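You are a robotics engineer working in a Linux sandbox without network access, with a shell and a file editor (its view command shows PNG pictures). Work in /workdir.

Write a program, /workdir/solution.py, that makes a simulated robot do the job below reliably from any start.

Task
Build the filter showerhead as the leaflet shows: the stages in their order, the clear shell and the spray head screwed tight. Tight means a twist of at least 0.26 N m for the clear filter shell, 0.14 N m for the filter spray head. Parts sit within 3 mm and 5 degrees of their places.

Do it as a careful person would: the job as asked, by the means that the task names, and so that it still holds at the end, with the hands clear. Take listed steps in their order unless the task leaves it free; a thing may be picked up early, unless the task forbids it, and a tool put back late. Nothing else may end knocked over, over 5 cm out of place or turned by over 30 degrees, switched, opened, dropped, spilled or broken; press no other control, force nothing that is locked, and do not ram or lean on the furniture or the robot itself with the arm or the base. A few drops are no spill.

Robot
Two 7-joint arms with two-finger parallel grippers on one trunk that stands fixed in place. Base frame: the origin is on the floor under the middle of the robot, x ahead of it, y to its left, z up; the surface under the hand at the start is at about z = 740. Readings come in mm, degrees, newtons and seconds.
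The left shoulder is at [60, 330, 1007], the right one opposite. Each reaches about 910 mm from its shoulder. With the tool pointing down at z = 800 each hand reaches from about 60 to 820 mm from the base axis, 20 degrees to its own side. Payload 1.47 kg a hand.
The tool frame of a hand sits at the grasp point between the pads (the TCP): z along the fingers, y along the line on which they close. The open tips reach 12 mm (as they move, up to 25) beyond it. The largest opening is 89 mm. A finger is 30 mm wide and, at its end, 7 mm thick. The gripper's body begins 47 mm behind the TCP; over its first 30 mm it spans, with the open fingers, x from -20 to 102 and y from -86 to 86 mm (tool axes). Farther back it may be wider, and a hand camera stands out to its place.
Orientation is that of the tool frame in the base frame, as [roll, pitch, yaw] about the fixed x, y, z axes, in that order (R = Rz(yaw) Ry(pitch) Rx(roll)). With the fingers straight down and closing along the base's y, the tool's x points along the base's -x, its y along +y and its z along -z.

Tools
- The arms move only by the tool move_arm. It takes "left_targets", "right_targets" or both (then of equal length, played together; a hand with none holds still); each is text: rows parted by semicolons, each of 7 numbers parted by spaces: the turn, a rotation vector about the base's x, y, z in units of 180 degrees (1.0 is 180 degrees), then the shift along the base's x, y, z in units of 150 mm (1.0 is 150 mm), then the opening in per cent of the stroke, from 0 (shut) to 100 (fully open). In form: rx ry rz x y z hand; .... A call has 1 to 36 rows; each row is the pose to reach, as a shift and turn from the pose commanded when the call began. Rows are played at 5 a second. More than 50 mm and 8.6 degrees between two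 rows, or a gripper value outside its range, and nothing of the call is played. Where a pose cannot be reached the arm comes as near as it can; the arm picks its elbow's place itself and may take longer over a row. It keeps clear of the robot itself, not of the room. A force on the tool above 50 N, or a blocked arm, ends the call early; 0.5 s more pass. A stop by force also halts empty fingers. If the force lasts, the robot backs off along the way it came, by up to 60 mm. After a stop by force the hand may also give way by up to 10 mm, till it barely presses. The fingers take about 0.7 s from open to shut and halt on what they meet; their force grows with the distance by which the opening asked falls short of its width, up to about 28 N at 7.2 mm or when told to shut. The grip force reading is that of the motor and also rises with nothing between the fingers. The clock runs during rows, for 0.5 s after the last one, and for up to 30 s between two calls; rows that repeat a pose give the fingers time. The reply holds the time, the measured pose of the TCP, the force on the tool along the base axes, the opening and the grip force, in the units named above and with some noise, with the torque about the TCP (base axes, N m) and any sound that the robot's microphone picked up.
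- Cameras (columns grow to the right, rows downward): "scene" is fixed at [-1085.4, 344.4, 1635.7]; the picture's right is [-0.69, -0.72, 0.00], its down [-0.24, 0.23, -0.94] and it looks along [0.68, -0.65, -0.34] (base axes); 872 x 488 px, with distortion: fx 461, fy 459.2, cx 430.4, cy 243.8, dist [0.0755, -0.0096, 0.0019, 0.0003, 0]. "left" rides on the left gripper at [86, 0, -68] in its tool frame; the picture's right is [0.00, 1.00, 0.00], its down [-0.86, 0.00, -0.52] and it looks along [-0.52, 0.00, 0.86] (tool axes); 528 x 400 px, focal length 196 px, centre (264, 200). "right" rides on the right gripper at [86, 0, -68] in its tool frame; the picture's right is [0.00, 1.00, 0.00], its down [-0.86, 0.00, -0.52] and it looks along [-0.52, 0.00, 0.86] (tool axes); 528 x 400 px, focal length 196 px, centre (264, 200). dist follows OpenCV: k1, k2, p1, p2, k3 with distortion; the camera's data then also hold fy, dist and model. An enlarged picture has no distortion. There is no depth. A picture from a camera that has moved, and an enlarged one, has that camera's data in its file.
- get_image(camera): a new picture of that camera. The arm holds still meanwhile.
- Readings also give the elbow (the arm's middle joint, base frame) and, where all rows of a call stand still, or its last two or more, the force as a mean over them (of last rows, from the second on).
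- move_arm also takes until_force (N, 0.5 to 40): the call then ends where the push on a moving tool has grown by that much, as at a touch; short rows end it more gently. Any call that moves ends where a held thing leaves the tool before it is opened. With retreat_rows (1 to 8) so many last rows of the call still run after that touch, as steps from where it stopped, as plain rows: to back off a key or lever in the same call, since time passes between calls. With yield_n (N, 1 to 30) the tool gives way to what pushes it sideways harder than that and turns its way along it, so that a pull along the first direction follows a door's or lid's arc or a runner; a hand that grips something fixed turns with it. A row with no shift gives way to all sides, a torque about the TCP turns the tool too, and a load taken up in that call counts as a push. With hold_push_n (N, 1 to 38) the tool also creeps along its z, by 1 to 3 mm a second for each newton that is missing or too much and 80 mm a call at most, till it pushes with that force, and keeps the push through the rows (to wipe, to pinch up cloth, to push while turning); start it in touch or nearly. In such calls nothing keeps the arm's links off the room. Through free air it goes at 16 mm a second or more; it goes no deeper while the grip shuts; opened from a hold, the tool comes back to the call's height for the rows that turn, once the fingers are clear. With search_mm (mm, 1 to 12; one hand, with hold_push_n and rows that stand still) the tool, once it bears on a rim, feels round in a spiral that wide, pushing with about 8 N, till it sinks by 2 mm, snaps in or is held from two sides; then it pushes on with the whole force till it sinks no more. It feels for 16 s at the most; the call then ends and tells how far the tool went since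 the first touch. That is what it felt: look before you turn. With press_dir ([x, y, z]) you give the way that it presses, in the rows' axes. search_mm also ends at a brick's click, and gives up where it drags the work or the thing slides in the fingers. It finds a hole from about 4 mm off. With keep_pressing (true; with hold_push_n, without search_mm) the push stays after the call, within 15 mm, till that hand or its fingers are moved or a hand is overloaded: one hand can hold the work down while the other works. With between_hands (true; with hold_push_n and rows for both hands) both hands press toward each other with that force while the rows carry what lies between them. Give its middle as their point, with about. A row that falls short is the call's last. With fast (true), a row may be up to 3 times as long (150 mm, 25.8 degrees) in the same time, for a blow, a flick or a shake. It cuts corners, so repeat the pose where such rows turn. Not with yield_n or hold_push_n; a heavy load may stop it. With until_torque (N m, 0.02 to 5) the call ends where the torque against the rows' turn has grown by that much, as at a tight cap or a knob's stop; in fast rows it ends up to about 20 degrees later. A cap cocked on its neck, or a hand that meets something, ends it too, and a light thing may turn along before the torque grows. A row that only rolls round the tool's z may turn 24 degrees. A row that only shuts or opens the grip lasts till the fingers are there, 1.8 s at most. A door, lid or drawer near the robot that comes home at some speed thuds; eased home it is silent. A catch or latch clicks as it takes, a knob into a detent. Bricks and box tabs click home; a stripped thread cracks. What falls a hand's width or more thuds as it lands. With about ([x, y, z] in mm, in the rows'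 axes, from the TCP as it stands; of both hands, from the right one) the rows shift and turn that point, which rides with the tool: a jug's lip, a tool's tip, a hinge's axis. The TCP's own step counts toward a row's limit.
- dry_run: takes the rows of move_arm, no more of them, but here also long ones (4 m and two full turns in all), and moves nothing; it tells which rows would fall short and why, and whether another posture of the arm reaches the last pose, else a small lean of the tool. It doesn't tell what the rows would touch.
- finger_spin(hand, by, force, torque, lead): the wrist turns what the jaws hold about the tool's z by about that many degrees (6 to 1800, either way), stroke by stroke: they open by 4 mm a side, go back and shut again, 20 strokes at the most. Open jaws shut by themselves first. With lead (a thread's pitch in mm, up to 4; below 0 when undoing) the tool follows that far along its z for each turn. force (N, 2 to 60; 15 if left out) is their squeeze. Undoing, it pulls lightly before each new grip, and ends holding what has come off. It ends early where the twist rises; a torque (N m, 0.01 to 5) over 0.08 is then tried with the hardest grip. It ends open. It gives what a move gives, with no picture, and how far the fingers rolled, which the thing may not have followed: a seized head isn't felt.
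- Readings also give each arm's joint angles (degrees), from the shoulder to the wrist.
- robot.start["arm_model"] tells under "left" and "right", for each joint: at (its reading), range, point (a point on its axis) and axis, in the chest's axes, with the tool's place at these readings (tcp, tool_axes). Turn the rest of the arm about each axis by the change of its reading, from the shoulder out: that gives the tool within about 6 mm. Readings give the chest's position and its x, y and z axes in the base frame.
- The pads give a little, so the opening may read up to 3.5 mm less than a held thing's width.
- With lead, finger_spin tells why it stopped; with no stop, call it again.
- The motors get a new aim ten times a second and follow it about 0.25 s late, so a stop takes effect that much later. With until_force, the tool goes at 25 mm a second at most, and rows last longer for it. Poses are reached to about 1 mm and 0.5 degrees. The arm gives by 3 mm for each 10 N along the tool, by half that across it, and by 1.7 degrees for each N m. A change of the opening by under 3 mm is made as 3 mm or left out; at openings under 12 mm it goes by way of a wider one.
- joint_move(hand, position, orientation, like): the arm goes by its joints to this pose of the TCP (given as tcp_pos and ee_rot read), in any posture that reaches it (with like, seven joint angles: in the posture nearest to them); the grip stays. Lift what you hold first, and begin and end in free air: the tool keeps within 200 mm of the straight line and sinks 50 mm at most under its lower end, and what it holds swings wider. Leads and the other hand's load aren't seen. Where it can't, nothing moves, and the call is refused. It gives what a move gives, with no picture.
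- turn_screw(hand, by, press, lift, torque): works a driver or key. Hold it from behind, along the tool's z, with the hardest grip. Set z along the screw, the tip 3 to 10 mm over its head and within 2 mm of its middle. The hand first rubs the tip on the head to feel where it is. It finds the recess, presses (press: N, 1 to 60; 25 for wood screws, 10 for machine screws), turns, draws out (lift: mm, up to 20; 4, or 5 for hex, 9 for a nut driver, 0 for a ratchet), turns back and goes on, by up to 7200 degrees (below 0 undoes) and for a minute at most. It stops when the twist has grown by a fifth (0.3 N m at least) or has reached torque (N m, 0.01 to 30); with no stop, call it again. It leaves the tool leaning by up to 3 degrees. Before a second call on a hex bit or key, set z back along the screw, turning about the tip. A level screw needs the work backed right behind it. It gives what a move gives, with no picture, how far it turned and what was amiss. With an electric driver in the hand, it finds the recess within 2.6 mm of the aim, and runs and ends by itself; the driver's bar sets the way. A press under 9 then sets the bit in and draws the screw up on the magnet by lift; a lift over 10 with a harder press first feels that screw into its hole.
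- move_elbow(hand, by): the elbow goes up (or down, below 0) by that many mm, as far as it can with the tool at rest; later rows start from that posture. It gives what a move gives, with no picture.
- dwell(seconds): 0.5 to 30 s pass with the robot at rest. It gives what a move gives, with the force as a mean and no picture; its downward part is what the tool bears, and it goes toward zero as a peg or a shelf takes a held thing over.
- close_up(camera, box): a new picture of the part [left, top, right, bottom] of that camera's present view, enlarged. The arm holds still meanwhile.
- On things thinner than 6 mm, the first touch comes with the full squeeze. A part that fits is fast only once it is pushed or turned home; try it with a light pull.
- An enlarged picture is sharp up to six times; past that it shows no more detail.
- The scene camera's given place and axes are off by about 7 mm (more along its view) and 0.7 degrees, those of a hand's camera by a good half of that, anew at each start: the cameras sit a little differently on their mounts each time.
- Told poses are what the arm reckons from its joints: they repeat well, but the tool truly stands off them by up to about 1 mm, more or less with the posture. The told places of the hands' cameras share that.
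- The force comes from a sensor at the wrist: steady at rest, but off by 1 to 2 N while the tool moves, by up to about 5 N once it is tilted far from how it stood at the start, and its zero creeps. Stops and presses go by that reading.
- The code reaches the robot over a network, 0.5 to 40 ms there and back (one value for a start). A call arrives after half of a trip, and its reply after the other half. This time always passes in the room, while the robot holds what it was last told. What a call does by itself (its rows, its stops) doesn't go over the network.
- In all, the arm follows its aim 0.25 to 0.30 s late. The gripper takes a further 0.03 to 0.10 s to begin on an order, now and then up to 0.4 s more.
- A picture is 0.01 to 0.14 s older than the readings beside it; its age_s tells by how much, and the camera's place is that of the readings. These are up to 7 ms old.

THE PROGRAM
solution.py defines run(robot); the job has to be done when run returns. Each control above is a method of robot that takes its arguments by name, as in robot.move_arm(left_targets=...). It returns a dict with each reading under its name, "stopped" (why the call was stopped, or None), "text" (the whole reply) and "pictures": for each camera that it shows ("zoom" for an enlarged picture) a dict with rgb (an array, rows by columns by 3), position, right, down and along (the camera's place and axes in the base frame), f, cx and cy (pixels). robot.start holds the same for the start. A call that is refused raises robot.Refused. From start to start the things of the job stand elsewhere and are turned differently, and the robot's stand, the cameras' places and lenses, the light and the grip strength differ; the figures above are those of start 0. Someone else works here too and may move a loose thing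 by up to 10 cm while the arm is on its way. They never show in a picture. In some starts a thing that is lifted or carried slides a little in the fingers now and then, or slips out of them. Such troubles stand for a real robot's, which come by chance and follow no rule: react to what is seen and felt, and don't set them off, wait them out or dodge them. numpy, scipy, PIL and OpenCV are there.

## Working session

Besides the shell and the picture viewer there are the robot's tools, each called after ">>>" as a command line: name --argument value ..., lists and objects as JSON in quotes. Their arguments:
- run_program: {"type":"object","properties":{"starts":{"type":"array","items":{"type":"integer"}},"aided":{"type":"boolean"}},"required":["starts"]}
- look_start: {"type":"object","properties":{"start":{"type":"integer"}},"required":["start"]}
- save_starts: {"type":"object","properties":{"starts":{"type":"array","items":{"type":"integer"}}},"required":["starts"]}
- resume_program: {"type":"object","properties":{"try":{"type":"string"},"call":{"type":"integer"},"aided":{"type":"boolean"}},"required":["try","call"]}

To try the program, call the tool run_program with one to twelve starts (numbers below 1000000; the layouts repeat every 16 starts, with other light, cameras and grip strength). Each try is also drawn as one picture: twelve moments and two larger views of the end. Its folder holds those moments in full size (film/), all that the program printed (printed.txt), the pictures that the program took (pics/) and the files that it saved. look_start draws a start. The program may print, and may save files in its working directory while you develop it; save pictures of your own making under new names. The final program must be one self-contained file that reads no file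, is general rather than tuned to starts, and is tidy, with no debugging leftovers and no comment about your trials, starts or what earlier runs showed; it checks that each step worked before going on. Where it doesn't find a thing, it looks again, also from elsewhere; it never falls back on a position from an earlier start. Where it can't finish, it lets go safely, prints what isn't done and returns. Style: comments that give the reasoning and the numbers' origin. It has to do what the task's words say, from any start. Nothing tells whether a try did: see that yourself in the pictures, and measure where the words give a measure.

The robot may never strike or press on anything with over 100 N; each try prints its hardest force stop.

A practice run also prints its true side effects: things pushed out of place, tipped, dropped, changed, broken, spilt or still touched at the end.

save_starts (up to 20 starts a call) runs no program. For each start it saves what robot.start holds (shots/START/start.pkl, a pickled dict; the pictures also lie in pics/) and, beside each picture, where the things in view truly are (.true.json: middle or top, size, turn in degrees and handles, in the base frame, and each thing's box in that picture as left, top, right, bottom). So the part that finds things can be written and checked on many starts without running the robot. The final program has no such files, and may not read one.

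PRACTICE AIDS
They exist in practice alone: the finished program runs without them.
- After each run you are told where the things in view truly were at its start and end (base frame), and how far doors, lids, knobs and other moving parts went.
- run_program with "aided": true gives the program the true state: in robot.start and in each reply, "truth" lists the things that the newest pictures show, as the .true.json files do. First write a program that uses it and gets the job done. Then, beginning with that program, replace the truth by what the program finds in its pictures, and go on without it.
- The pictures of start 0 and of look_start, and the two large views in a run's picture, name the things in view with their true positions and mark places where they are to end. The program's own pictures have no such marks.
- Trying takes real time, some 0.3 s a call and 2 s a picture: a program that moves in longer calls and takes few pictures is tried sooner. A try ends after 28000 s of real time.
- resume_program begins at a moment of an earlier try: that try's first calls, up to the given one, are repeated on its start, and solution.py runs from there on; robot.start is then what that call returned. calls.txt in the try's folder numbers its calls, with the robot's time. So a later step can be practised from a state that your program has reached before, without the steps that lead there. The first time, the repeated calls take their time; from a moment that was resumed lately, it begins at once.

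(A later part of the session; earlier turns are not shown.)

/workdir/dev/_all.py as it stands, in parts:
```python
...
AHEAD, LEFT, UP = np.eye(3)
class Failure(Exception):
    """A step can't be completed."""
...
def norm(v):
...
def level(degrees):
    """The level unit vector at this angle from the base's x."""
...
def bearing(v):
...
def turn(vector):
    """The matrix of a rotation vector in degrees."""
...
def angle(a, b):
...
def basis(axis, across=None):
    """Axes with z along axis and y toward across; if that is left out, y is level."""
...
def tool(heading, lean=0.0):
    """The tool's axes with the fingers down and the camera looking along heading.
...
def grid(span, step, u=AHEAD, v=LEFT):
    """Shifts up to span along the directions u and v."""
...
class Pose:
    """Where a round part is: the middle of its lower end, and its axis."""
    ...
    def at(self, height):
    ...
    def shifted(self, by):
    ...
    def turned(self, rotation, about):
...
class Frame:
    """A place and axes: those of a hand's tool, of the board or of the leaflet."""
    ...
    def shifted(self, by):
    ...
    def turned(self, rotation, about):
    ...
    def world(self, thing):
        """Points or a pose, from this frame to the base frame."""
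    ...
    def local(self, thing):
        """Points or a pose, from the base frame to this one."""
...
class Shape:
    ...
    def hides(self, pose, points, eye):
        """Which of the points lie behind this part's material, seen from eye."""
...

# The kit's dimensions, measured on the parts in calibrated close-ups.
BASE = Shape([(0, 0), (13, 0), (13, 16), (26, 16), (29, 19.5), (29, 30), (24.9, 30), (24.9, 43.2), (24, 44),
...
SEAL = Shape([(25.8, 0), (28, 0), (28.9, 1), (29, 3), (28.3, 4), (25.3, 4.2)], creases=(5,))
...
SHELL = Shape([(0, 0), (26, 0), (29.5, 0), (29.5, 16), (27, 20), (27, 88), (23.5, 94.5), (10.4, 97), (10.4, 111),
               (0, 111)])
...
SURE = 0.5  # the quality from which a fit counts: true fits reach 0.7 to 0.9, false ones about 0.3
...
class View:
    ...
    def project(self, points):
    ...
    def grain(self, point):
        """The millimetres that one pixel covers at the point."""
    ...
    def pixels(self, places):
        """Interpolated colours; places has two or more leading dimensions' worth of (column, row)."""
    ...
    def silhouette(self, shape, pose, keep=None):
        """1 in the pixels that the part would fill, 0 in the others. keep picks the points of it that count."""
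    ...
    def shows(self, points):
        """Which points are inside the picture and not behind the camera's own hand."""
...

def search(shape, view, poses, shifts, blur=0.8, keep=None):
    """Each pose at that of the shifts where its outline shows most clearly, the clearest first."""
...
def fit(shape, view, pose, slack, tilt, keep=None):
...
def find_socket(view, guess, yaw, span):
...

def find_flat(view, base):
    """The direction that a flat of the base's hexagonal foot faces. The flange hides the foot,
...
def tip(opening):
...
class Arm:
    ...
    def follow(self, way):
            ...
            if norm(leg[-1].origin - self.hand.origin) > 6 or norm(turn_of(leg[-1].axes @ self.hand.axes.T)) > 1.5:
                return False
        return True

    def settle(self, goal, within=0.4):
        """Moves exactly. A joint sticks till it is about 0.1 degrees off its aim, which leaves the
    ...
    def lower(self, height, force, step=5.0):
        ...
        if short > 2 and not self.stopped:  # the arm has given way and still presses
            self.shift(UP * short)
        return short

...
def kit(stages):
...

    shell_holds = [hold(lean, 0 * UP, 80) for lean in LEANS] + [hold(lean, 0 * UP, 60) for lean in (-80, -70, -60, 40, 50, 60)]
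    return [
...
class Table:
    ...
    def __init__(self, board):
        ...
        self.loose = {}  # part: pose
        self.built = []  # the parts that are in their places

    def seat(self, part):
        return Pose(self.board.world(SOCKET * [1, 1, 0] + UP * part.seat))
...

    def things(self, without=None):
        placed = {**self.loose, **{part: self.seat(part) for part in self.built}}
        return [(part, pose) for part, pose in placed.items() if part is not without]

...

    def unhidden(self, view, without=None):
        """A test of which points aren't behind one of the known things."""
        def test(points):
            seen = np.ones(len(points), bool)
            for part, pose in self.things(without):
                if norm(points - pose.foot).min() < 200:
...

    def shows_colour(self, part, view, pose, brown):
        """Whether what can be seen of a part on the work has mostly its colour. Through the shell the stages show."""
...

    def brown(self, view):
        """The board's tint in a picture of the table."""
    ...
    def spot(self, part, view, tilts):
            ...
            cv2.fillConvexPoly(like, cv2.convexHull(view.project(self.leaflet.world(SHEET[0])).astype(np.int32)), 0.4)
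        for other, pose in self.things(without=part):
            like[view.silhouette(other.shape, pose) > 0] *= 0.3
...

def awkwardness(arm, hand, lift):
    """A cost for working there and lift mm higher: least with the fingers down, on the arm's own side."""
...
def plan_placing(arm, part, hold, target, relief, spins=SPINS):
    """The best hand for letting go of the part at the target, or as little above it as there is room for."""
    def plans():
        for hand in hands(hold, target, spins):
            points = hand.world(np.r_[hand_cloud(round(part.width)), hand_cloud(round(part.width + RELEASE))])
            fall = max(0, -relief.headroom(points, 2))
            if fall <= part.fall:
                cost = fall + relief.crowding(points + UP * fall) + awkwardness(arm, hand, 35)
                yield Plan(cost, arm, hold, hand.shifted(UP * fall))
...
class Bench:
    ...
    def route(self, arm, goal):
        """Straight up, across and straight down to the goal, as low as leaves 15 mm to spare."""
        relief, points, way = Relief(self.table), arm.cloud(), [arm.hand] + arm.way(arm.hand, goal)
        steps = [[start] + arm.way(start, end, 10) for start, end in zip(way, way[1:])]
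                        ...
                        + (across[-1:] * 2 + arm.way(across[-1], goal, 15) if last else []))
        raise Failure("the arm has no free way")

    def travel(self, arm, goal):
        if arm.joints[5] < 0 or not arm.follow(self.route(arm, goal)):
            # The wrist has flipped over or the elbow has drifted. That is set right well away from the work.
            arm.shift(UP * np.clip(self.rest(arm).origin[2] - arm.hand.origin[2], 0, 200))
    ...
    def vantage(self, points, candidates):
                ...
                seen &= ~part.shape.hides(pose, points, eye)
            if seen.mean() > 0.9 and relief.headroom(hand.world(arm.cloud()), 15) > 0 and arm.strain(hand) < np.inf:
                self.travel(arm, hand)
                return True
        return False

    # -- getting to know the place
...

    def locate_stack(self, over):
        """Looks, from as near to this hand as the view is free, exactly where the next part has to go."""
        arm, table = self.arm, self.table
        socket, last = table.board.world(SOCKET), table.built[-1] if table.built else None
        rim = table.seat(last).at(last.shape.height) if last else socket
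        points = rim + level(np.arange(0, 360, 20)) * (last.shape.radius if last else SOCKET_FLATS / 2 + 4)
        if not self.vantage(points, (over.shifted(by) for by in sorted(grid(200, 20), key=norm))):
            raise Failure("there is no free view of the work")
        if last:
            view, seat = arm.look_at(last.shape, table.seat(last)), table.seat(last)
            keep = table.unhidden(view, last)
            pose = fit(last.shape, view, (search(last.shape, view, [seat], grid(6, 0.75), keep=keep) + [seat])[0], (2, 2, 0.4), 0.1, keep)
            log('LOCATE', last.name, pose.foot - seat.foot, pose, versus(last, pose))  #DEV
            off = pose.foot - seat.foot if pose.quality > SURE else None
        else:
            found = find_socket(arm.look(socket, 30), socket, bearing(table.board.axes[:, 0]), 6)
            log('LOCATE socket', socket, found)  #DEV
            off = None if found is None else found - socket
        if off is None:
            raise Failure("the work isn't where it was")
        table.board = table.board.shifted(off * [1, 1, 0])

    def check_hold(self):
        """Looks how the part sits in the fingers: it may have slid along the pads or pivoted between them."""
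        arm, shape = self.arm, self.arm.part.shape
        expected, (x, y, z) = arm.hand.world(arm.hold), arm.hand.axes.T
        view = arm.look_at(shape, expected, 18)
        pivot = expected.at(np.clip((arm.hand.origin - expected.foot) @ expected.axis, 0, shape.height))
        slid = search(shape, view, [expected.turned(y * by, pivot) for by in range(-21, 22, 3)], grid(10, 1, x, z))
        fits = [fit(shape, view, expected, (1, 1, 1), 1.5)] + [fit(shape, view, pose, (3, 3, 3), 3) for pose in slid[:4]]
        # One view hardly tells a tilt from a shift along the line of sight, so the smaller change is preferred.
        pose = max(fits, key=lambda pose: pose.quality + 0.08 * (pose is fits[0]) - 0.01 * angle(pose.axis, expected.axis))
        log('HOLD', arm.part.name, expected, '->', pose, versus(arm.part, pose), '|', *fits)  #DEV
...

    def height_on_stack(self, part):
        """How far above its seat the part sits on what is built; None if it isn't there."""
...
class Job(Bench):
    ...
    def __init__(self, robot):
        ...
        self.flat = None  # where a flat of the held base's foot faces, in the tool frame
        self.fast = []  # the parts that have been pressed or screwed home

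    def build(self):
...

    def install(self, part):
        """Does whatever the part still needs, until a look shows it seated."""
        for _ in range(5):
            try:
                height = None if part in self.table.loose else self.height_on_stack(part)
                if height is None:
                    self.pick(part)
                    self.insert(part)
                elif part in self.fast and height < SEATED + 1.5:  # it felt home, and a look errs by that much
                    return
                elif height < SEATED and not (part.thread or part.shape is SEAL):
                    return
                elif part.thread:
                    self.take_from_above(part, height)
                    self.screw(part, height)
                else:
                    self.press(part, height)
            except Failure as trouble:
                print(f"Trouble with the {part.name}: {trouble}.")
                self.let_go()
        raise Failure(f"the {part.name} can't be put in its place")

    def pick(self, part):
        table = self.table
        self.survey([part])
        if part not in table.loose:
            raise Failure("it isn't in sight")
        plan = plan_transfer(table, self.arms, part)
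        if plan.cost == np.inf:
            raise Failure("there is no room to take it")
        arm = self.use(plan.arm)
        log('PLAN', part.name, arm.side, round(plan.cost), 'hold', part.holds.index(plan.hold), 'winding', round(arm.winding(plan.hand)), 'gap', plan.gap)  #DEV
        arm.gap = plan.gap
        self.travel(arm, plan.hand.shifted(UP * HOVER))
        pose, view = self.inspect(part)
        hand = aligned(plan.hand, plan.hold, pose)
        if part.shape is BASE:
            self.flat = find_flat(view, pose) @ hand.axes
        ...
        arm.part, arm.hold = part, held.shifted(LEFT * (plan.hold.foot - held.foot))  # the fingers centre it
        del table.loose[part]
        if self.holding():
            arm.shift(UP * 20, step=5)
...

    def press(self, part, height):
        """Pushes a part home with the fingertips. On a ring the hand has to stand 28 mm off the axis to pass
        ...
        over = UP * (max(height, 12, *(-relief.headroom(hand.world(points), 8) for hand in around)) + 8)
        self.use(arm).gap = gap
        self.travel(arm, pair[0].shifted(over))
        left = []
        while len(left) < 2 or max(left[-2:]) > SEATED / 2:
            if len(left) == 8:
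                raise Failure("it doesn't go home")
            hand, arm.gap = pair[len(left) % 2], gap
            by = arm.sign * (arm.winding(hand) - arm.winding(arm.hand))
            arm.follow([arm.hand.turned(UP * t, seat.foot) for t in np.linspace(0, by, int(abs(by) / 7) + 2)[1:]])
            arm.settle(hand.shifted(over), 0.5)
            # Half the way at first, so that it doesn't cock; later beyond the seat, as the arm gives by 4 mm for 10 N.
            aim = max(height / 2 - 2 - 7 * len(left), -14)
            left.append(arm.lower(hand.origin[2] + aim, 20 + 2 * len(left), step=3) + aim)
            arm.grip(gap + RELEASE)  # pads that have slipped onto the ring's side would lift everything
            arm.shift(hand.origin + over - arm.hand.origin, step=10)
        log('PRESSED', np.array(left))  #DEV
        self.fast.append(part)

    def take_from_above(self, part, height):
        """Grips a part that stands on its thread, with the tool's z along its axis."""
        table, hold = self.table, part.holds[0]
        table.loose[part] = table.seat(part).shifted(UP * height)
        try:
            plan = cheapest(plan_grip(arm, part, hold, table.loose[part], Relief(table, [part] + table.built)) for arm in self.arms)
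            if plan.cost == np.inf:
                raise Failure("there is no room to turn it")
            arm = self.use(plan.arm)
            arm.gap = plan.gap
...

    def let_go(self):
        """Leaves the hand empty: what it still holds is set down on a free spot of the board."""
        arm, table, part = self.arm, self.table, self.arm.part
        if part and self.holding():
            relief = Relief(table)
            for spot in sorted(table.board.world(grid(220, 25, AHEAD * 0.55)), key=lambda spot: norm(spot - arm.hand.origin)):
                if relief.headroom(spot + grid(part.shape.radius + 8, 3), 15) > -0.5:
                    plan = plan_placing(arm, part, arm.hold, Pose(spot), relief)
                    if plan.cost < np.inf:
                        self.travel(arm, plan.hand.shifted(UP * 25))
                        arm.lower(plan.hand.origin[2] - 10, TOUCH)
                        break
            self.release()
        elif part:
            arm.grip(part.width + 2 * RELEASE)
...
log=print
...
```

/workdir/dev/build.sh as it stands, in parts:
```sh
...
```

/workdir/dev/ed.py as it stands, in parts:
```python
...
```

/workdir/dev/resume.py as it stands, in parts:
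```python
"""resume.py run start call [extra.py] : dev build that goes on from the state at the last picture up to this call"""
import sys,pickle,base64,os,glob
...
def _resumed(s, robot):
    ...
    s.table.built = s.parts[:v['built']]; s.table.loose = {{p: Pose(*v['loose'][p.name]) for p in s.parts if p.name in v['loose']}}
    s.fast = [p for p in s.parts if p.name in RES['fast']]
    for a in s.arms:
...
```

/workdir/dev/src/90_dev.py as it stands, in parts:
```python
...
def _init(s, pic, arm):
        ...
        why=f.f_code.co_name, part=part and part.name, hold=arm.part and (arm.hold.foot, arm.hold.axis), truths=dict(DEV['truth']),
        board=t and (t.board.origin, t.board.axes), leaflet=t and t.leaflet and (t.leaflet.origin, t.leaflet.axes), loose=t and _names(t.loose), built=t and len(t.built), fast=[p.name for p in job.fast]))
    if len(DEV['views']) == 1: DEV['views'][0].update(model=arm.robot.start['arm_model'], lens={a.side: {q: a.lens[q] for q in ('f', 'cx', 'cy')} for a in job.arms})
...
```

```bash
cd /workdir/dev; python - <<'EOF'
from ed import *
# --- looking at a part on the work
sub(T,'    def shows_colour(','    def brown(','''    def on_stack(self, part, view, brown):
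        """The pose in which a picture shows the part on what is built; None if it doesn't."""
        seat, shape, keep = self.seat(part), part.shape, self.unhidden(view)
        like = self.likeness(part, view, brown)
        poses = [seat.shifted(UP * z) for z in np.arange(0, self.top() - seat.foot[2] + 2)]
        if shape is SEAL:  # the flange under it has nearly the same outline, and the seal may sit steeply cocked
            pose = trace_seal(view, like, poses, keep)
        else:
            pose = max((fit(shape, view, pose, (0.3, 0.3, 3), 1.5, keep) for pose in search(shape, view, poses, grid(1, 1), keep=keep)[:3]),
                       key=lambda pose: pose.quality, default=seat)
        inside = view.silhouette(part.coloured, pose, keep) > 0
        coloured = shape is SHELL or like[inside].sum() > 0.4 * inside.sum()  # through the shell the stages show
        log('STACK', part.name, pose.foot - seat.foot, pose, versus(part, pose), 'colour', like[inside].mean().round(2))  #DEV
        return pose if coloured and pose.quality > SURE and pose.foot[2] > seat.foot[2] - 2.5 else None

''')
rep(V,'''def find_flat(view, base):''','''def trace_seal(view, red, poses, keep):
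    """The pose, near one of these, that lays the seal's middle line deepest inside the red pixels."""
    depth = cv2.GaussianBlur(red, (0, 0), 2 / view.grain(poses[0].foot))
    ring = level(np.arange(0, 360, 10)) * 27.1 + UP * 2

    def rated(pose):
        points = Frame(pose.foot, basis(pose.axis)).world(ring)
        columns, rows = view.project(points[view.shows(points) & keep(points)]).astype(int).T
        # Each point counts for or against, so nothing is gained by hiding it behind the base.
        return (depth[rows, columns] - 0.3).sum(), Pose(pose.foot, pose.axis, red[rows, columns].sum() / max(len(rows), 9))

    best = max(map(rated, poses), key=lambda choice: choice[0])[1]
    for step in (2, 2, 2, 1, 1, 0.5, 0.5):
        near = [best.turned(tilt, best.foot).shifted(UP * z) for tilt in grid(2 * step, 2 * step) for z in (-step, 0, step)]
        best = max(map(rated, near), key=lambda choice: choice[0])[1]
    return best


def find_flat(view, base):''')
sub(B,'    def height_on_stack(self, part):',None,'''    def seen_on_stack(self, part):
        """How the part sits on what is built, seen from low down where heights show well; None if it isn't there."""
        arm, table, seat = self.arm, self.table, self.table.seat(part)
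        highest = table.top() - seat.foot[2] + 2
        middle, rim = seat.at(part.shape.height / 2), level(np.arange(0, 360, 20)) * part.shape.radius
        for winding in (90, 20, 190):
            if self.vantage(middle + rim, (viewpoint(middle, tool(arm.sign * (winding + by), lean), 240)
                                           for lean in (15, 0) for by in (0, -30, 30))):
                view = arm.look(middle + UP * highest / 3, part.shape.radius + 14 + (highest + part.shape.height) / 3)
                pose = table.on_stack(part, view, arm.brown)
                if pose:
                    return pose
        return None

''')
EOF
cat > t17.py <<'EOF'
from lib import *
import _all,time; L=[]; _all.log=lambda *a:L.append(a)
for run,n in [(39,6),(43,18),(40,7),(40,1),(45,17),(45,18),(45,20),(45,26),(45,29)]:
    out=[]
    for v in views(run,n):
        i=v.info
        if i['why']=='height_on_stack' and i['part']=='seal':
            table=table_of(v); part=KN[i['part']]; t=time.time(); r=table.on_stack(part,v,i['brown']); p=L[-1][3]; T=i['truths']['seal']
            out.append(f"h{L[-1][2][2]:.1f}/{T['centre'][2]-780:.0f} tilt{angle(p.axis,UP):.0f}/{T['tilt']} q{p.quality:.2f} c{L[-1][-1]:.2f};")
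    print(run,n,*out,round(time.time()-t,1))
EOF
python t17.py
```

```text
39 6 h12.5/11 tilt3/4 q1.00 c0.82; h-1.0/0 tilt4/0 q1.00 c0.92; 0.8
43 18 h69.0/-23 tilt16/0 q0.00 c0.00; h-7.0/-23 tilt19/0 q0.00 c0.00; 0.7
40 7 h13.0/11 tilt4/5 q1.00 c0.82; h12.5/11 tilt4/5 q0.97 c0.82; h12.5/11 tilt3/5 q0.97 c0.83; h12.0/11 tilt4/5 q0.91 c0.86; 0.8
40 1 h12.5/12 tilt2/1 q1.00 c0.90; 0.8
45 17 h12.0/11 tilt3/3 q1.00 c0.86; h-1.0/1 tilt6/2 q1.00 c0.89; h-0.5/0 tilt4/0 q1.00 c0.90; 0.8
45 18 h13.5/12 tilt2/2 q1.00 c0.88; h7.5/7 tilt13/14 q0.96 c0.91; h9.0/7 tilt14/14 q1.00 c0.89; 0.7
45 20 h12.0/11 tilt2/2 q1.00 c0.88; h6.5/6 tilt6/8 q0.88 c0.87; h-1.5/0 tilt5/0 q0.95 c0.87; 0.8
45 26 h9.5/9 tilt6/7 q0.96 c0.88; h10.0/9 tilt7/7 q1.00 c0.89; h0.5/3 tilt8/5 q1.00 c0.97; h0.5/3 tilt8/5 q1.00 c0.96; h0.5/3 tilt6/5 q1.00 c0.97; 0.6
45 29 h12.5/11 tilt4/5 q1.00 c0.86; h-0.5/0 tilt4/0 q1.00 c0.94; 0.6
```

```bash
cd /workdir/dev; python - <<'EOF'
from ed import *
sub(V,'def trace_seal(','def find_flat(','''def trace_seal(sights, poses):
    """The pose, near one of these, that lays the seal's middle line deepest inside the red pixels.
    sights: for each picture its view, its red pixels and the test of what isn't hidden in it."""
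    depths = [cv2.GaussianBlur(red, (0, 0), 2 / view.grain(poses[0].foot)) for view, red, _ in sights]

    def rated(pose):
        points, values = Frame(pose.foot, basis(pose.axis)).world(level(np.arange(0, 360, 10)) * 27.1 + UP * 2), [0]
        for (view, _, keep), depth in zip(sights, depths):
            values += list(depth[tuple(view.project(points[view.shows(points) & keep(points)]).astype(int).T[::-1])])
        return Pose(pose.foot, pose.axis, np.mean(values) / 0.75)  # that much is left of a 4.5 mm band in the blur

    best = clearest(map(rated, poses))
    for step in (2, 2, 2, 1, 1, 0.5, 0.5):
        best = clearest(rated(best.turned(tilt, best.foot).shifted(UP * z))
                        for tilt in grid(2 * step, 2 * step) for z in (-step, 0, step))
    return best


''')
rep(V,'def search(shape,','''def clearest(poses):
    return max(poses, key=lambda pose: pose.quality)


def search(shape,''')
sub(T,'    def on_stack(','        inside = view.silhouette(part.coloured, pose, keep)','''    def on_stack(self, part, views, brown):
        """The pose in which the last picture shows the part on what is built; None if it doesn't."""
        seat, shape = self.seat(part), part.shape
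        sights = [(view, self.likeness(part, view, brown), self.unhidden(view)) for view in views]
        view, like, keep = sights[-1]
        poses = [seat.shifted(UP * z) for z in np.arange(0, self.top() - seat.foot[2] + 2)]
        if shape is SEAL:  # the flange under it has nearly the same outline, and the seal may sit steeply cocked
            pose = trace_seal(sights, poses)
        else:
            poses = search(shape, view, poses, grid(1, 1), keep=keep)[:3]
            pose = clearest([seat] + [fit(shape, view, pose, (0.3, 0.3, 3), 1.5, keep) for pose in poses])
''')
sub(B,'        for winding in (90, 20, 190):',None,'''        first, views = arm.winding(arm.hand), []
        for winding in first + np.array([0, 180, 90, 270]):
            if self.vantage(middle + rim, (viewpoint(middle, tool(arm.sign * (winding + by), lean), 240)
                                           for lean in (15, 0) for by in (0, -25, 25))):
                views.append(arm.look(middle + UP * highest / 3, part.shape.radius + 14 + (highest + part.shape.height) / 3))
                pose = table.on_stack(part, views, arm.brown)
                # Of a seal that has been pressed down, the base hides one half from each side.
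                if len(views) == 3 or (pose and len(views) > (part.shape is SEAL and part in table.fast)):
                    return pose
        return None

''')
rep(T,"        self.built = []  # the parts that are in their places\n","        self.built = []  # the parts that are in their places\n        self.fast = []  # the parts that have been pressed or screwed home\n")
rep(J,"        self.fast = []  # the parts that have been pressed or screwed home\n","        self.source = None  # where the held part was taken, and by which hand, in the board's frame\n")
rep(J,"self.fast","self.table.fast"); rep(D,"fast=[p.name for p in job.fast]","fast=t and [p.name for p in t.fast]")
s=open('resume.py').read().replace("s.fast =","s.table.fast ="); open('resume.py','w').write(s)
sub(J,'    def install(self, part):','    def pick(','''    def install(self, part):
        """Does whatever the part still needs, until a look shows it seated."""
        table, troubles = self.table, 0
        for _ in range(12):
            try:
                if self.holding():
                    self.insert(part)
                    continue
                pose = None if part in table.loose else self.seen_on_stack(part)
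                if pose is None:
                    self.pick(part)
                elif self.seated(part, pose):
                    return
                elif part.thread:
                    height = pose.foot[2] - table.seat(part).foot[2]
                    self.take_from_above(part, height)
                    self.screw(part, height)
                else:
                    self.press(part, pose)
            except Failure as trouble:
                print(f"Trouble with the {part.name}: {trouble}.")
                troubles += 1
                if troubles == 5:
                    break
                if self.holding() and troubles % 2:
                    self.survey([])  # the board or a neighbour may have been moved
                else:
                    self.let_go()
        raise Failure(f"the {part.name} can't be put in its place")

    def seated(self, part, pose):
        """A part that has been felt home gets the benefit of the millimetre by which a look may err."""
        felt = part in self.table.fast
        return (pose.foot[2] - self.table.seat(part).foot[2] < SEATED + felt and angle(pose.axis, UP) < 4
                and (felt or not (part.thread or part.shape is SEAL)))

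''')
sub(J,'    def press(self, part, height):','    def take_from_above(','''    def press(self, part, pose):
        """Pushes a part home with the shut fingertips. The tube keeps the hand from straddling a ring, so it
        is walked down, on two sides in turn and 2.5 mm at a time; with more it would cock."""
        seat, is_ring = self.table.seat(part), part.shape.profile[0, 0] > 0
        aside = 16 + part.shape.radius - 3 if is_ring else 0  # the pads, 16 mm to their edge, overlap a ring by 3 mm
        relief, points = Relief(self.table, self.table.built), hand_cloud(0)
        around = list(hands(hold(0, (-aside, 0, tip(0)), part.shape.height), seat))
        heights = [pose.foot[2] - seat.foot[2] - pose.axis @ hand.axes[:, 0] * part.shape.radius for hand in around]
        plans = []
        for arm in self.arms:
            costs = [relief.crowding(hand.world(points)) + awkwardness(arm, hand, HOVER) for hand in around]
            # Best are the highest side and the opposite one, 12 spins on.
            plans += [Plan(costs[i] + costs[i - apart] + 20 * abs(apart - 12) - 5 * heights[i] + 30 * (arm is not self.arm),
                           arm, hand=(i, i - apart)) for i in range(len(around)) for apart in range(9, 16)]
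        cost, arm, _, sides, _ = cheapest(plans)
        if cost == np.inf:
            raise Failure("there is no room to press it home")
        log('PRESS', arm.side, round(cost), [round(arm.winding(around[i])) for i in sides])  #DEV
        over = UP * (max(12, *heights, *(-relief.headroom(hand.world(points), 8) for hand in around)) + 6)
        self.use(arm).gap = 0
        self.travel(arm, around[sides[0]].shifted(over))
        left, give = [heights[i] for i in sides], 2
        for push in range(14):
            side = push % 2
            hand = around[sides[side]]
            by = arm.sign * (arm.winding(hand) - arm.winding(arm.hand))
            arm.follow([arm.hand.turned(UP * t, seat.foot) for t in np.linspace(0, by, int(abs(by) / 7) + 2)[1:]])
            arm.settle(hand.shifted(over), 0.5)
            aim = max(left[1 - side] - 2.5, -1) - give
            left[side] = arm.lower(hand.origin[2] + aim, 30, step=3) + aim
            give = np.clip(left[side] - aim, 2, 12)  # the arm gives by 4 mm for 10 N
            log('PUSHED', side, round(aim, 1), round(left[side], 1), np.round(hand.local(arm.hand.origin), 1))  #DEV
            if give > 4.5 and part.shape is SEAL and abs(left[side] - 10) < 0.9:  # the pads stand on the base's boss
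                around[sides[side]] = hand.shifted(hand.axes[:, 0] * 0.7)
            elif left[side] < -2.5:  # they have slid off the ring's edge
                around[sides[side]], left[side] = hand.shifted(-hand.axes[:, 0]), left[1 - side] + 2.5
            arm.play([(0 * UP, UP * give), (0 * UP, UP * give + hand.axes[:, 0] * 3),
                      *[(0 * UP, hand.origin + hand.axes[:, 0] * 3 + over - arm.hand.origin)] * 2])
            if push and max(left) < SEATED / 2 and give > 3:
                self.table.fast.append(part)
                return
        raise Failure("it doesn't go home")

''')
sub(J,'    def let_go(self):','        elif part:','''    def let_go(self):
        """Leaves the hand empty: what it still holds is put back where it was taken."""
        arm, part = self.arm, self.arm.part
        if self.holding():
            pose, axes = self.table.board.world(self.source[0]), self.table.board.axes @ self.source[1]
            hand = aligned(Frame(pose.foot, axes), arm.hold, pose)
            self.travel(arm, hand.shifted(UP * 25))
            arm.settle(hand.shifted(UP * 20))
            arm.lower(hand.origin[2], TOUCH, step=3)
            self.release()
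            self.table.loose[part] = pose
''')
rep(J,"        del table.loose[part]\n        if self.holding():","        self.source = table.board.local(table.loose.pop(part)), table.board.axes.T @ hand.axes\n        if self.holding():")
EOF
echo "LAST='seal'" > x0.py; python resume.py 45 18 121 x0.py
```

```text
unknown attrs: []
unused: ['LAST'] []
```

>>> resume_program --try "045_start18" --call 121 --aided true

```text
start 18: the program ran to its end; ended at 210 s after 12 calls; force stops 0; side effects: none; picture: runs/046_start18/film.png
truly, at the start (base frame, mm): shower filter base middle [480.0, -146.0, 809.0], turned -80.0 degrees; filter housing seal middle [443.0, -18.0, 757.0], turned -92.0 degrees; steel filter screen middle [446.0, 73.0, 758.0], turned -92.0 degrees; cotton filter stage middle [674.0, -412.0, 754.0], turned -47.0 degrees; copper filter stage middle [605.0, 23.0, 755.0], turned -136.0 degrees; carbon filter stage middle [538.0, -240.0, 755.0], turned 88.0 degrees; mineral filter stage middle [514.0, 152.0, 747.0], turned 65.0 degrees; steel filter screen middle [434.0, -357.0, 758.0], turned -92.0 degrees; flow restrictor middle [476.0, -214.0, 757.0], turned -156.0 degrees; clear filter shell middle [648.0, -291.0, 775.0], turned 177.0 degrees; filter spray head middle [639.0, -203.0, 780.0], turned 4.0 degrees; brown work board middle [525.0, -145.0, 752.0], turned -92.0 degrees
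truly, at the end (base frame, mm): shower filter base middle [550.0, -146.0, 809.0], turned -91.0 degrees; filter housing seal middle [550.0, -146.0, 792.0], turned -90.0 degrees; steel filter screen middle [446.0, 73.0, 758.0], turned -92.0 degrees; cotton filter stage middle [674.0, -412.0, 754.0], turned -47.0 degrees; copper filter stage middle [605.0, 23.0, 755.0], turned -136.0 degrees; carbon filter stage middle [538.0, -240.0, 755.0], turned 88.0 degrees; mineral filter stage middle [514.0, 152.0, 747.0], turned 65.0 degrees; steel filter screen middle [434.0, -357.0, 758.0], turned -92.0 degrees; flow restrictor middle [476.0, -214.0, 757.0], turned -156.0 degrees; clear filter shell middle [648.0, -296.0, 775.0], turned -95.0 degrees; filter spray head middle [639.0, -203.0, 780.0], turned 4.0 degrees
#123 seal: there is no room to press it home.
#125 seal: there is no room to press it home.
#127 seal: there is no room to press it home.
#129 seal: there is no room to press it home.
#131 seal: there is no room to press it home.
#131 Stopped: the seal can't be put in its place. Not in place: seal, lower screen, cotton stag
133 calls 5 pictures 22 s, cpu 8
```

```bash
cd /workdir/dev; sh l.sh 46 18 121 | grep -E 'PRESS|PUSHED|STACK|CRASH|lower<press.*F\[.* ([4-9]|[1-4][0-9])\.[0-9 ]?\]'
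```

```text
#123 STACK seal [0. 0. 13.5] [550.6 -144.9 791.2] ax[0. -0.02 1. ] q0.96 ERR[0.6 1.1 1.3] true tilt 2 yaw -90.0 colour 0.9
#125 STACK seal [0. 0. 13.5] [550.6 -144.9 791.2] ax[0. -0.02 1. ] q0.96 ERR[0.6 1.1 1.3] true tilt 2 yaw -90.0 colour 0.9
#127 STACK seal [0. 0. 13.5] [550.6 -144.9 791.2] ax[-0.02 -0.04 1. ] q0.96 ERR[0.5 1. 1.3] true tilt 2 yaw -90.0 colour 0.87
#129 STACK seal [0. 0. 13.5] [550.6 -144.9 791.2] ax[-0.02 -0.02 1. ] q0.96 ERR[0.5 1.1 1.3] true tilt 2 yaw -90.0 colour 0.91
#131 STACK seal [0. 0. 13.5] [550.6 -144.9 791.2] ax[-0.02 -0.02 1. ] q0.95 ERR[0.5 1.1 1.3] true tilt 2 yaw -90.0 colour 0.88
```

```bash
cd /workdir/dev; python - <<'EOF'
from ed import *
rep(J,"Relief(self.table, self.table.built), hand_cloud(0)\n","Relief(self.table, self.table.built), hand_cloud(0) + AHEAD * 2  # they may brush the base\n")
EOF
python resume.py 45 18 121 x0.py
```

```text
unknown attrs: []
unused: ['LAST'] []
```

>>> resume_program --try "045_start18" --call 121 --aided true

```text
start 18: the program ran to its end; ended at 329 s after 72 calls; force stops 0; side effects: none; picture: runs/047_start18/film.png
truly, at the start (base frame, mm): shower filter base middle [480.0, -146.0, 809.0], turned -80.0 degrees; filter housing seal middle [443.0, -18.0, 757.0], turned -92.0 degrees; steel filter screen middle [446.0, 73.0, 758.0], turned -92.0 degrees; cotton filter stage middle [674.0, -412.0, 754.0], turned -47.0 degrees; copper filter stage middle [605.0, 23.0, 755.0], turned -136.0 degrees; carbon filter stage middle [538.0, -240.0, 755.0], turned 88.0 degrees; mineral filter stage middle [514.0, 152.0, 747.0], turned 65.0 degrees; steel filter screen middle [434.0, -357.0, 758.0], turned -92.0 degrees; flow restrictor middle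 [476.0, -214.0, 757.0], turned -156.0 degrees; clear filter shell middle [648.0, -291.0, 775.0], turned 177.0 degrees; filter spray head middle [639.0, -203.0, 780.0], turned 4.0 degrees; brown work board middle [525.0, -145.0, 752.0], turned -92.0 degrees
truly, at the end (base frame, mm): shower filter base middle [550.0, -145.0, 809.0], turned -92.0 degrees; filter housing seal middle [551.0, -145.0, 781.0], turned -89.0 degrees; steel filter screen middle [446.0, 73.0, 758.0], turned -92.0 degrees; cotton filter stage middle [674.0, -413.0, 754.0], turned -47.0 degrees; copper filter stage middle [605.0, 23.0, 755.0], turned -136.0 degrees; carbon filter stage middle [539.0, -240.0, 755.0], turned 88.0 degrees; mineral filter stage middle [514.0, 152.0, 747.0], turned 65.0 degrees; steel filter screen middle [434.0, -357.0, 758.0], turned -92.0 degrees; flow restrictor middle [476.0, -214.0, 757.0], turned -156.0 degrees; clear filter shell middle [648.0, -296.0, 775.0], turned -95.0 degrees; filter spray head middle [639.0, -203.0, 780.0], turned 4.0 degrees; brown work board middle [525.0, -145.0, 752.0], turned -92.0 degrees; shower filter leaflet middle [859.0, -185.0, 873.0], turned -98.0 degrees
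193 calls 5 pictures 178 s, cpu 9
```

```bash
cd /workdir/dev; sh l.sh 47 18 121 | grep -E 'PRESS|PUSHED|STACK|CRASH|lower<press.*F\[.* ([4-9]|[1-4][0-9])\.[0-9 ]?\]'
```

```text
#123 STACK seal [0. 0. 13.] [550.6 -144.9 790.7] ax[0. -0.04 1. ] q0.95 ERR[0.6 1. 0.8] true tilt 2 yaw -90.0 colour 0.88
#123 PRESS right -49 [90, 270]
#129 lower<press r t204 p[551.4 -101.2 816.9] w90 F[-1.2 1.2 5.4] op0.0 g22.1
#130 PUSHED 0 7.5 10.8 [0.3 0.4 -11.3]
#137 PUSHED 1 5.0 7.0 [0.5 -0.1 -7. ]
#143 lower<press r t231 p[551.3 -101.3 812.6] w90 F[-0.5 1.1 7. ] op0.0 g22.4
#144 PUSHED 0 2.5 6.5 [0.4 0.6 -7.4]
#149 lower<press r t243 p[551.5 -187.6 810.9] w270 F[-1.7 -1.2 7.7] op0.0 g21.9
#150 PUSHED 1 -0.0 4.8 [-0. -0.9 -5.6]
#156 lower<press r t256 p[550.4 -101.7 807.4] w90 F[-1.9 0.4 7.6] op0.0 g21.8
#157 PUSHED 0 -2.5 1.3 [0.8 0.1 -1.8]
#162 lower<press r t269 p[551.4 -188.3 806.8] w270 tilt1 F[-4.5 -2.8 11.4] op0.0 g21.8
#163 PUSHED 1 -4.8 0.7 [0.5 -0.5 -1.5]
#169 lower<press r t282 p[551.5 -100.6 805.9] w90 F[-3.6 0.1 10.6] op0.0 g22.8
#170 PUSHED 0 -6.5 -0.2 [0.3 0.6 -0.9]
#173 STACK seal [0. 0. -2.5] [550.6 -144.9 775.2] ax[0. -0.12 0.99] q1.02 ERR[-0.4 -0.2 -4.7] true tilt 5 yaw -89.0 colour 0.91
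#176 STACK seal [0. 0. 2.5] [550.6 -144.9 780.2] ax[0.02 0.09 1. ] q1.00 ERR[-0.4 0.3 0.3] true tilt 5 yaw -89.0 colour 0.93
#176 PRESS right -4 [270, 90]
#179 lower<press r t302 p[551.3 -187.9 807.1] w270 F[-3.4 -2. 8.7] op0.0 g22.4
#180 PUSHED 0 -3 1.0 [-0.1 -0.4 -1.1]
#186 lower<press r t316 p[551.1 -101.4 805.9] w90 F[-2.6 0.6 7.7] op0.0 g22.1
#187 PUSHED 1 -5.0 -0.2 [0.1 0.7 -0.6]
#190 STACK seal [0. 0. -3.5] [550.6 -144.9 774.2] ax[0. -0.16 0.99] q1.03 ERR[-0.4 -0.2 -4.8] true tilt 3 yaw -89.0 colour 0.97
#193 STACK seal [0. 0. 1.5] [550.6 -144.9 779.2] ax[0. 0.04 1. ] q1.01 ERR[-0.4 0.2 0.3] true tilt 3 yaw -89.0 colour 0.97
```

```bash
cd /workdir/dev; python -c "
from lib import *
V=views(47)
for v in V: print(v.n,{k:(v.info['truths'][k]['tilt'],v.info['truths'][k]['foot_top_z']) for k in ('base','seal')})
ims=[]
for v in V[1:]:
    c=v.project(table_of(v).seat(K[1]).foot).astype(int); ims.append(cv2.resize(draw(v,s=1)[c[1]-75:c[1]+60,c[0]-90:c[0]+90],None,fx=2.4,fy=2.4,interpolation=cv2.INTER_CUBIC)[::-1,::-1].copy())
mont(ims,4)"
```

```text
123 {'base': (0, [748.0, 870.0]), 'seal': (2, [789.0, 795.0])}
173 {'base': (0, [748.0, 870.0]), 'seal': (5, [777.0, 788.0])}
176 {'base': (0, [748.0, 870.0]), 'seal': (5, [777.0, 788.0])}
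190 {'base': (0, [748.0, 870.0]), 'seal': (3, [777.0, 785.0])}
193 {'base': (0, [748.0, 870.0]), 'seal': (3, [777.0, 785.0])}
```

View /workdir/dev/a.png

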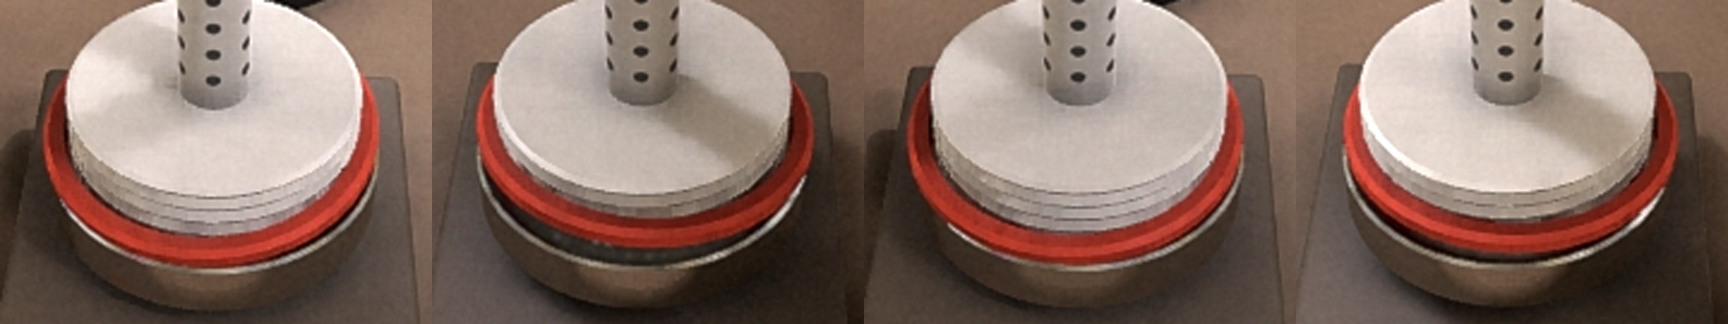

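```bash
cd /workdir/dev; python - <<'EOF'
from ed import *
sub(J,'    def press(self, part, pose):','        heights = [pose.foot','''    def press(self, part, pose):
        """Pushes a part home with the fingertips. On a ring the palm has to pass the tube, 28 mm off the axis,
        so the pads' corners bear on one half of it only: they walk it down from two sides in turn."""
        seat, is_ring = self.table.seat(part), part.shape.profile[0, 0] > 0
        aside, gap = (28, 2 * np.sqrt((part.shape.radius - 3) ** 2 - (28 - 16) ** 2)) if is_ring else (0, 3)
        relief, points = Relief(self.table, self.table.built), hand_cloud(round(gap + RELEASE)) + AHEAD * 2  # it may brush the tube
        around = list(hands(hold(0, (-aside, 0, tip(gap)), part.shape.height), seat))
''')
sub(J,'        self.use(arm).gap = 0\n','    def take_from_above(','''        self.use(arm).gap = gap
        self.travel(arm, around[sides[0]].shifted(over))
        left, gaps, give, firm = [heights[i] for i in sides], [gap, gap], 3, 0
        for push in range(12):
            side = push % 2
            hand, arm.gap = around[sides[side]], gaps[side]
            by = arm.sign * (arm.winding(hand) - arm.winding(arm.hand))
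            arm.follow([arm.hand.turned(UP * t, seat.foot) for t in np.linspace(0, by, int(abs(by) / 7) + 2)[1:]])
            arm.settle(hand.shifted(over))
            # More than 3 mm past the other side would cock it. Near the seat it takes a firm push.
            aim = left[1 - side] - 3 - give if left[1 - side] > 3 else -14
            left[side] = arm.lower(hand.origin[2] + max(aim, 7 - give), 28, step=3) + max(aim, 7 - give)
            if left[side] < 8.5:  # past the boss's edge (10 mm), the pads close in on it so that they can't slide off the seal
                arm.grip(gap - 3.2)
            left[side] = arm.lower(hand.origin[2] + aim, 28, step=3) + aim
            give = np.clip(left[side] - aim, 3, 10)  # the arm gives by 4 mm for 10 N
            log('PUSHED', side, 'aim', round(aim, 1), 'left', round(left[side], 1), np.round(hand.local(arm.hand.origin), 1), arm.opening)  #DEV
            gaps[side] += 1.2 * (give > 4.5 and abs(left[side] - 10) < 0.9)  # a pad stands on the boss
            arm.grip(gap + RELEASE)
            arm.shift(hand.origin + over - arm.hand.origin, step=10)
            firm = firm + 1 if aim == -14 and left[side] < SEATED / 2 else 0
            if firm == 2:
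                self.table.fast.append(part)
                return
        raise Failure("it doesn't go home")

''')
rep(A,"            self.shift(UP * short)\n","            self.shift(UP * short, until_force=40)\n")
# routes
rep(B,'''leaves 15 mm to spare."""''','''leaves 15 mm to spare.
        Empty where the arm can't reach that high."""''')
rep(B,'''        raise Failure("the arm has no free way")
''','''        return []
''')
rep(A,'''                return False
        return True

    def settle''','''                return False
        return bool(way)

    def settle''')
rep(B,"            # The wrist has flipped over or the elbow has drifted. That is set right well away from the work.","            # A flipped wrist or a drifted elbow is set right well away from the work, and the way begun from there.")
rep(B,'''> 0 and arm.strain(hand) < np.inf:
                self.travel(arm, hand)
                return True
''','''> 0 and arm.strain(hand) < np.inf:
                if self.route(arm, hand):
                    self.travel(arm, hand)
                    return True
''')
rep(L,"awkwardness(arm, hand, 35)","awkwardness(arm, hand, lift)")
rep(L,'''room for."""
    def plans():''','''room for."""
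    lift = 35 - min(relief.headroom(target.foot[None], 2), 0)  # the part comes down over the tube

    def plans():''')
# locating the work
rep(V,'''# The kit's dimensions''','''class Stack:
    """Parts on one axis, to be fitted as one shape. It stands on the base's foot."""

    def __init__(self, parts):
        self.parts = parts
        self.radius = max(part.shape.radius for part in parts)
        self.height = max(part.seat + part.shape.height for part in parts)

    def outline(self, pose, eye, step):
        """As a Shape's, less what the parts hide of each other."""
        placed = [(part.shape, Pose(pose.at(part.seat), pose.axis)) for part in self.parts]
        points, tangents = (np.concatenate(column) for column in zip(*(shape.outline(at, eye, step) for shape, at in placed)))
        seen = ~np.any([shape.hides(at, points, eye) for shape, at in placed], 0)
        return points[seen], tangents[seen]


# The kit's dimensions''')
sub(B,'    def locate_stack(self, over):','    def check_hold(','''    def locate_stack(self, over):
        """Looks exactly where the next part has to go: from as near to this hand as the view is free,
        because the arm's small errors change with its posture."""
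        arm, table = self.arm, self.table
        socket, seat = table.board.world(SOCKET), table.seat(self.parts[0])
        radius, heights = (25, np.linspace(30, table.top() - seat.foot[2], 5)) if table.built else (18, SOCKET[2:])
        points = np.concatenate([seat.at(height) + level(np.arange(0, 360, 30)) * radius for height in heights])
        middle = points.mean(0)
        for winding in (0, 60, -60):
            near = [] if winding else [over.shifted(by) for by in sorted(grid(160, 20), key=norm)]
            upright = [viewpoint(middle, tool(arm.sign * (arm.winding(over) + winding + by), lean), 280, right, down)
                       for by in (0, 40, -40) for lean in (-25, 0) for right, down in ((0, -25), (35, 0), (-35, 0))]
            if not self.vantage(points, near + upright):
                continue
            view = arm.look(middle, 12 + norm(points - middle).max())
            if table.built:
                def keep(points):
                    return table.unhidden(view, *table.built)(points) & ~arm.part.shape.hides(arm.hand.world(arm.hold), points, view.eye)

                stack = Stack(table.built)
                pose = fit(stack, view, clearest([seat] + search(stack, view, [seat], grid(6, 0.75), keep=keep)), (2, 2, 0.4), 0.3, keep)
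                found = pose.at(stack.height / 2) if pose.quality > SURE else None
                log('LOCATE', pose.at(stack.height / 2) - seat.at(stack.height / 2), pose, versus(self.parts[0], pose))  #DEV
            else:
                found = find_socket(view, socket, bearing(table.board.axes[:, 0]), 6)
                log('LOCATE socket', socket, found)  #DEV
            if found is not None:
                table.board = table.board.shifted((found - socket) * [1, 1, 0])
                return
        raise Failure("the work isn't where it was")

''')
rep(T,"    def things(self, without=None):","    def things(self, *without):")
rep(T,"if part is not without]","if part not in without]")
rep(T,"def unhidden(self, view, without=None):","def unhidden(self, view, *without):")
rep(T,"self.things(without):","self.things(*without):")
rep(T,"self.things(without=part)","self.things(part)")
rep(P,"[hold(lean, 0 * UP, 60) for lean in (-80, -70, -60, 40, 50, 60)]","[\n        hold(lean, 0 * UP, 60 if lean < 0 else 76) for lean in (-80, -70, 80, -60, 70, 60)]")
EOF
grep -n "shift(UP \* short" src/30_arm.py; cat > t19.py <<'EOF'
from lib import *
import _all,time; _all.log=lambda *a:0
for run,n in [(45,17),(45,18),(45,29),(45,24)]:
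    out=[]
    for v in views(run,n):
        i=v.info
        if i['why']=='locate_stack' and i['built']:
            table=table_of(v); view=v; part=KN[i['part']]; seat=table.seat(K[0]); t=time.time()
            keep=lambda points: table.unhidden(view, *table.built)(points) & ~part.shape.hides(v.hand.world(Pose(*i['hold'])), points, view.eye)
            stack = Stack(table.built)
            pose = fit(stack, view, clearest([seat] + search(stack, view, [seat], grid(6, 0.75), keep=keep)), (2, 2, 0.4), 0.3, keep)
            out.append(f"{(pose.at(stack.height/2)-i['truths']['base']['centre'])[:2].round(1)} t{angle(pose.axis,UP):.1f} q{pose.quality:.2f};".replace('[ ','['))
    print(run,n,*out,round(time.time()-t,1))
EOF
python t19.py; python resume.py 45 18 121 x0.py
```

```text
205:            self.shift(UP * short, until_force=40)
45 17 [-0.1 -0.4] t0.1 q0.67; [0.6 -0.2] t0.2 q0.64; [0.4 -0.4] t0.2 q0.71; [0.7 -0.3] t0.2 q0.73; [0.6 -0.4] t0.3 q0.77; [0.4 -0.5] t0.2 q0.72; [0.3 -0.2] t0.4 q0.85; [0.7 -0.1] t0.2 q0.78; [0.2 -0.3] t0.0 q0.84; [-0.2 -0.3] t0.1 q0.80; 1.5
45 18 [0.6 1.1] t0.0 q0.80; [-0.4 -0. ] t0.1 q0.66; [0.1 -0.2] t0.2 q0.70; [-0.4 -1.2] t0.0 q0.55; [-0.1  0.1] t0.2 q0.67; [0.  0.4] t0.1 q0.80; [-0.4  0.7] t0.2 q0.65; [-0.3  0.4] t0.3 q0.72; 1.0
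45 29 [0.8 -0.2] t0.0 q0.86; [0.3 0.2] t0.2 q0.84; [0.7 -0.8] t0.1 q0.70; [-0.  0.] t0.2 q0.86; [0.3 0.1] t0.3 q0.83; [0.6 -0. ] t0.4 q0.77; [0.8 -0.5] t0.4 q0.83; 0.9
45 24 [0.4 -0.2] t0.2 q0.75; 0.2
unknown attrs: []
unused: ['LAST'] []
```

>>> resume_program --try "045_start18" --call 121 --aided true

```text
start 18: the program ran to its end; ended at 314 s after 70 calls; force stops 0; side effects: none; picture: runs/048_start18/film.png
truly, at the start (base frame, mm): shower filter base middle [480.0, -146.0, 809.0], turned -80.0 degrees; filter housing seal middle [443.0, -18.0, 757.0], turned -92.0 degrees; steel filter screen middle [446.0, 73.0, 758.0], turned -92.0 degrees; cotton filter stage middle [674.0, -412.0, 754.0], turned -47.0 degrees; copper filter stage middle [605.0, 23.0, 755.0], turned -136.0 degrees; carbon filter stage middle [538.0, -240.0, 755.0], turned 88.0 degrees; mineral filter stage middle [514.0, 152.0, 747.0], turned 65.0 degrees; steel filter screen middle [434.0, -357.0, 758.0], turned -92.0 degrees; flow restrictor middle [476.0, -214.0, 757.0], turned -156.0 degrees; clear filter shell middle [648.0, -291.0, 775.0], turned 177.0 degrees; filter spray head middle [639.0, -203.0, 780.0], turned 4.0 degrees; brown work board middle [525.0, -145.0, 752.0], turned -92.0 degrees
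truly, at the end (base frame, mm): shower filter base middle [550.0, -145.0, 809.0], turned -91.0 degrees; filter housing seal middle [550.0, -144.0, 780.0], turned -91.0 degrees; steel filter screen middle [446.0, 73.0, 758.0], turned -92.0 degrees; cotton filter stage middle [674.0, -412.0, 754.0], turned -48.0 degrees; copper filter stage middle [605.0, 23.0, 755.0], turned -136.0 degrees; carbon filter stage middle [539.0, -240.0, 755.0], turned 88.0 degrees; mineral filter stage middle [514.0, 152.0, 747.0], turned 65.0 degrees; steel filter screen middle [435.0, -357.0, 758.0], turned -92.0 degrees; flow restrictor middle [476.0, -214.0, 757.0], turned -156.0 degrees; clear filter shell middle [648.0, -296.0, 775.0], turned -95.0 degrees; filter spray head middle [639.0, -203.0, 780.0], turned 4.0 degrees; brown work board middle [525.0, -145.0, 752.0], turned -92.0 degrees; shower filter leaflet middle [859.0, -185.0, 873.0], turned -98.0 degrees
191 calls 3 pictures 177 s, cpu 6
```

```bash
cd /workdir/dev; sh l.sh 48 18 121 | grep -E 'PRESS|PUSHED|STACK|CRASH|lower<press.*F\[.* ([1-4][0-9])\.[0-9 ]?\]'
```

```text
#123 STACK seal [0. 0. 13.] [550.6 -144.9 790.7] ax[-0.02 -0.04 1. ] q0.95 ERR[0.5 1. 0.8] true tilt 2 yaw -90.0 colour 0.87
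#123 PRESS right -49 [105, 285]
#131 PUSHED 0 aim 5.9 left 8.8 [0.5 0.5 -9.1] 43.1
#142 PUSHED 1 aim 2.8 left 6.7 [0.5 0.6 -7.1] 46.0
#153 PUSHED 0 aim -0.2 left 3.6 [1.3 0.2 -3.8] 40.5
#162 PUSHED 1 aim -3.2 left 0.1 [0.2 -1. -0.3] 45.2
#172 lower<press r t278 p[560.2 -116.5 805.2] w106 F[-7. -2.5 24.5] op44.8 g7.1
#173 PUSHED 0 aim -14 left 0.2 [0.8 0. -1.2] 42.4
#184 PUSHED 1 aim -14 left 0.5 [0.3 -1.7 -0.5] 43.5
#188 STACK seal [0. 0. -6.5] [550.6 -144.9 771.2] ax[0.09 0.26 0.96] q0.99 ERR[0.8 -0.4 -6.8] true tilt 0 yaw -91.0 colour 0.96
#191 STACK seal [0. 0. 0.5] [550.6 -144.9 778.2] ax[-0.02 0.05 1. ] q0.96 ERR[0.5 -0.8 0.3] true tilt 0 yaw -91.0 colour 0.94
```

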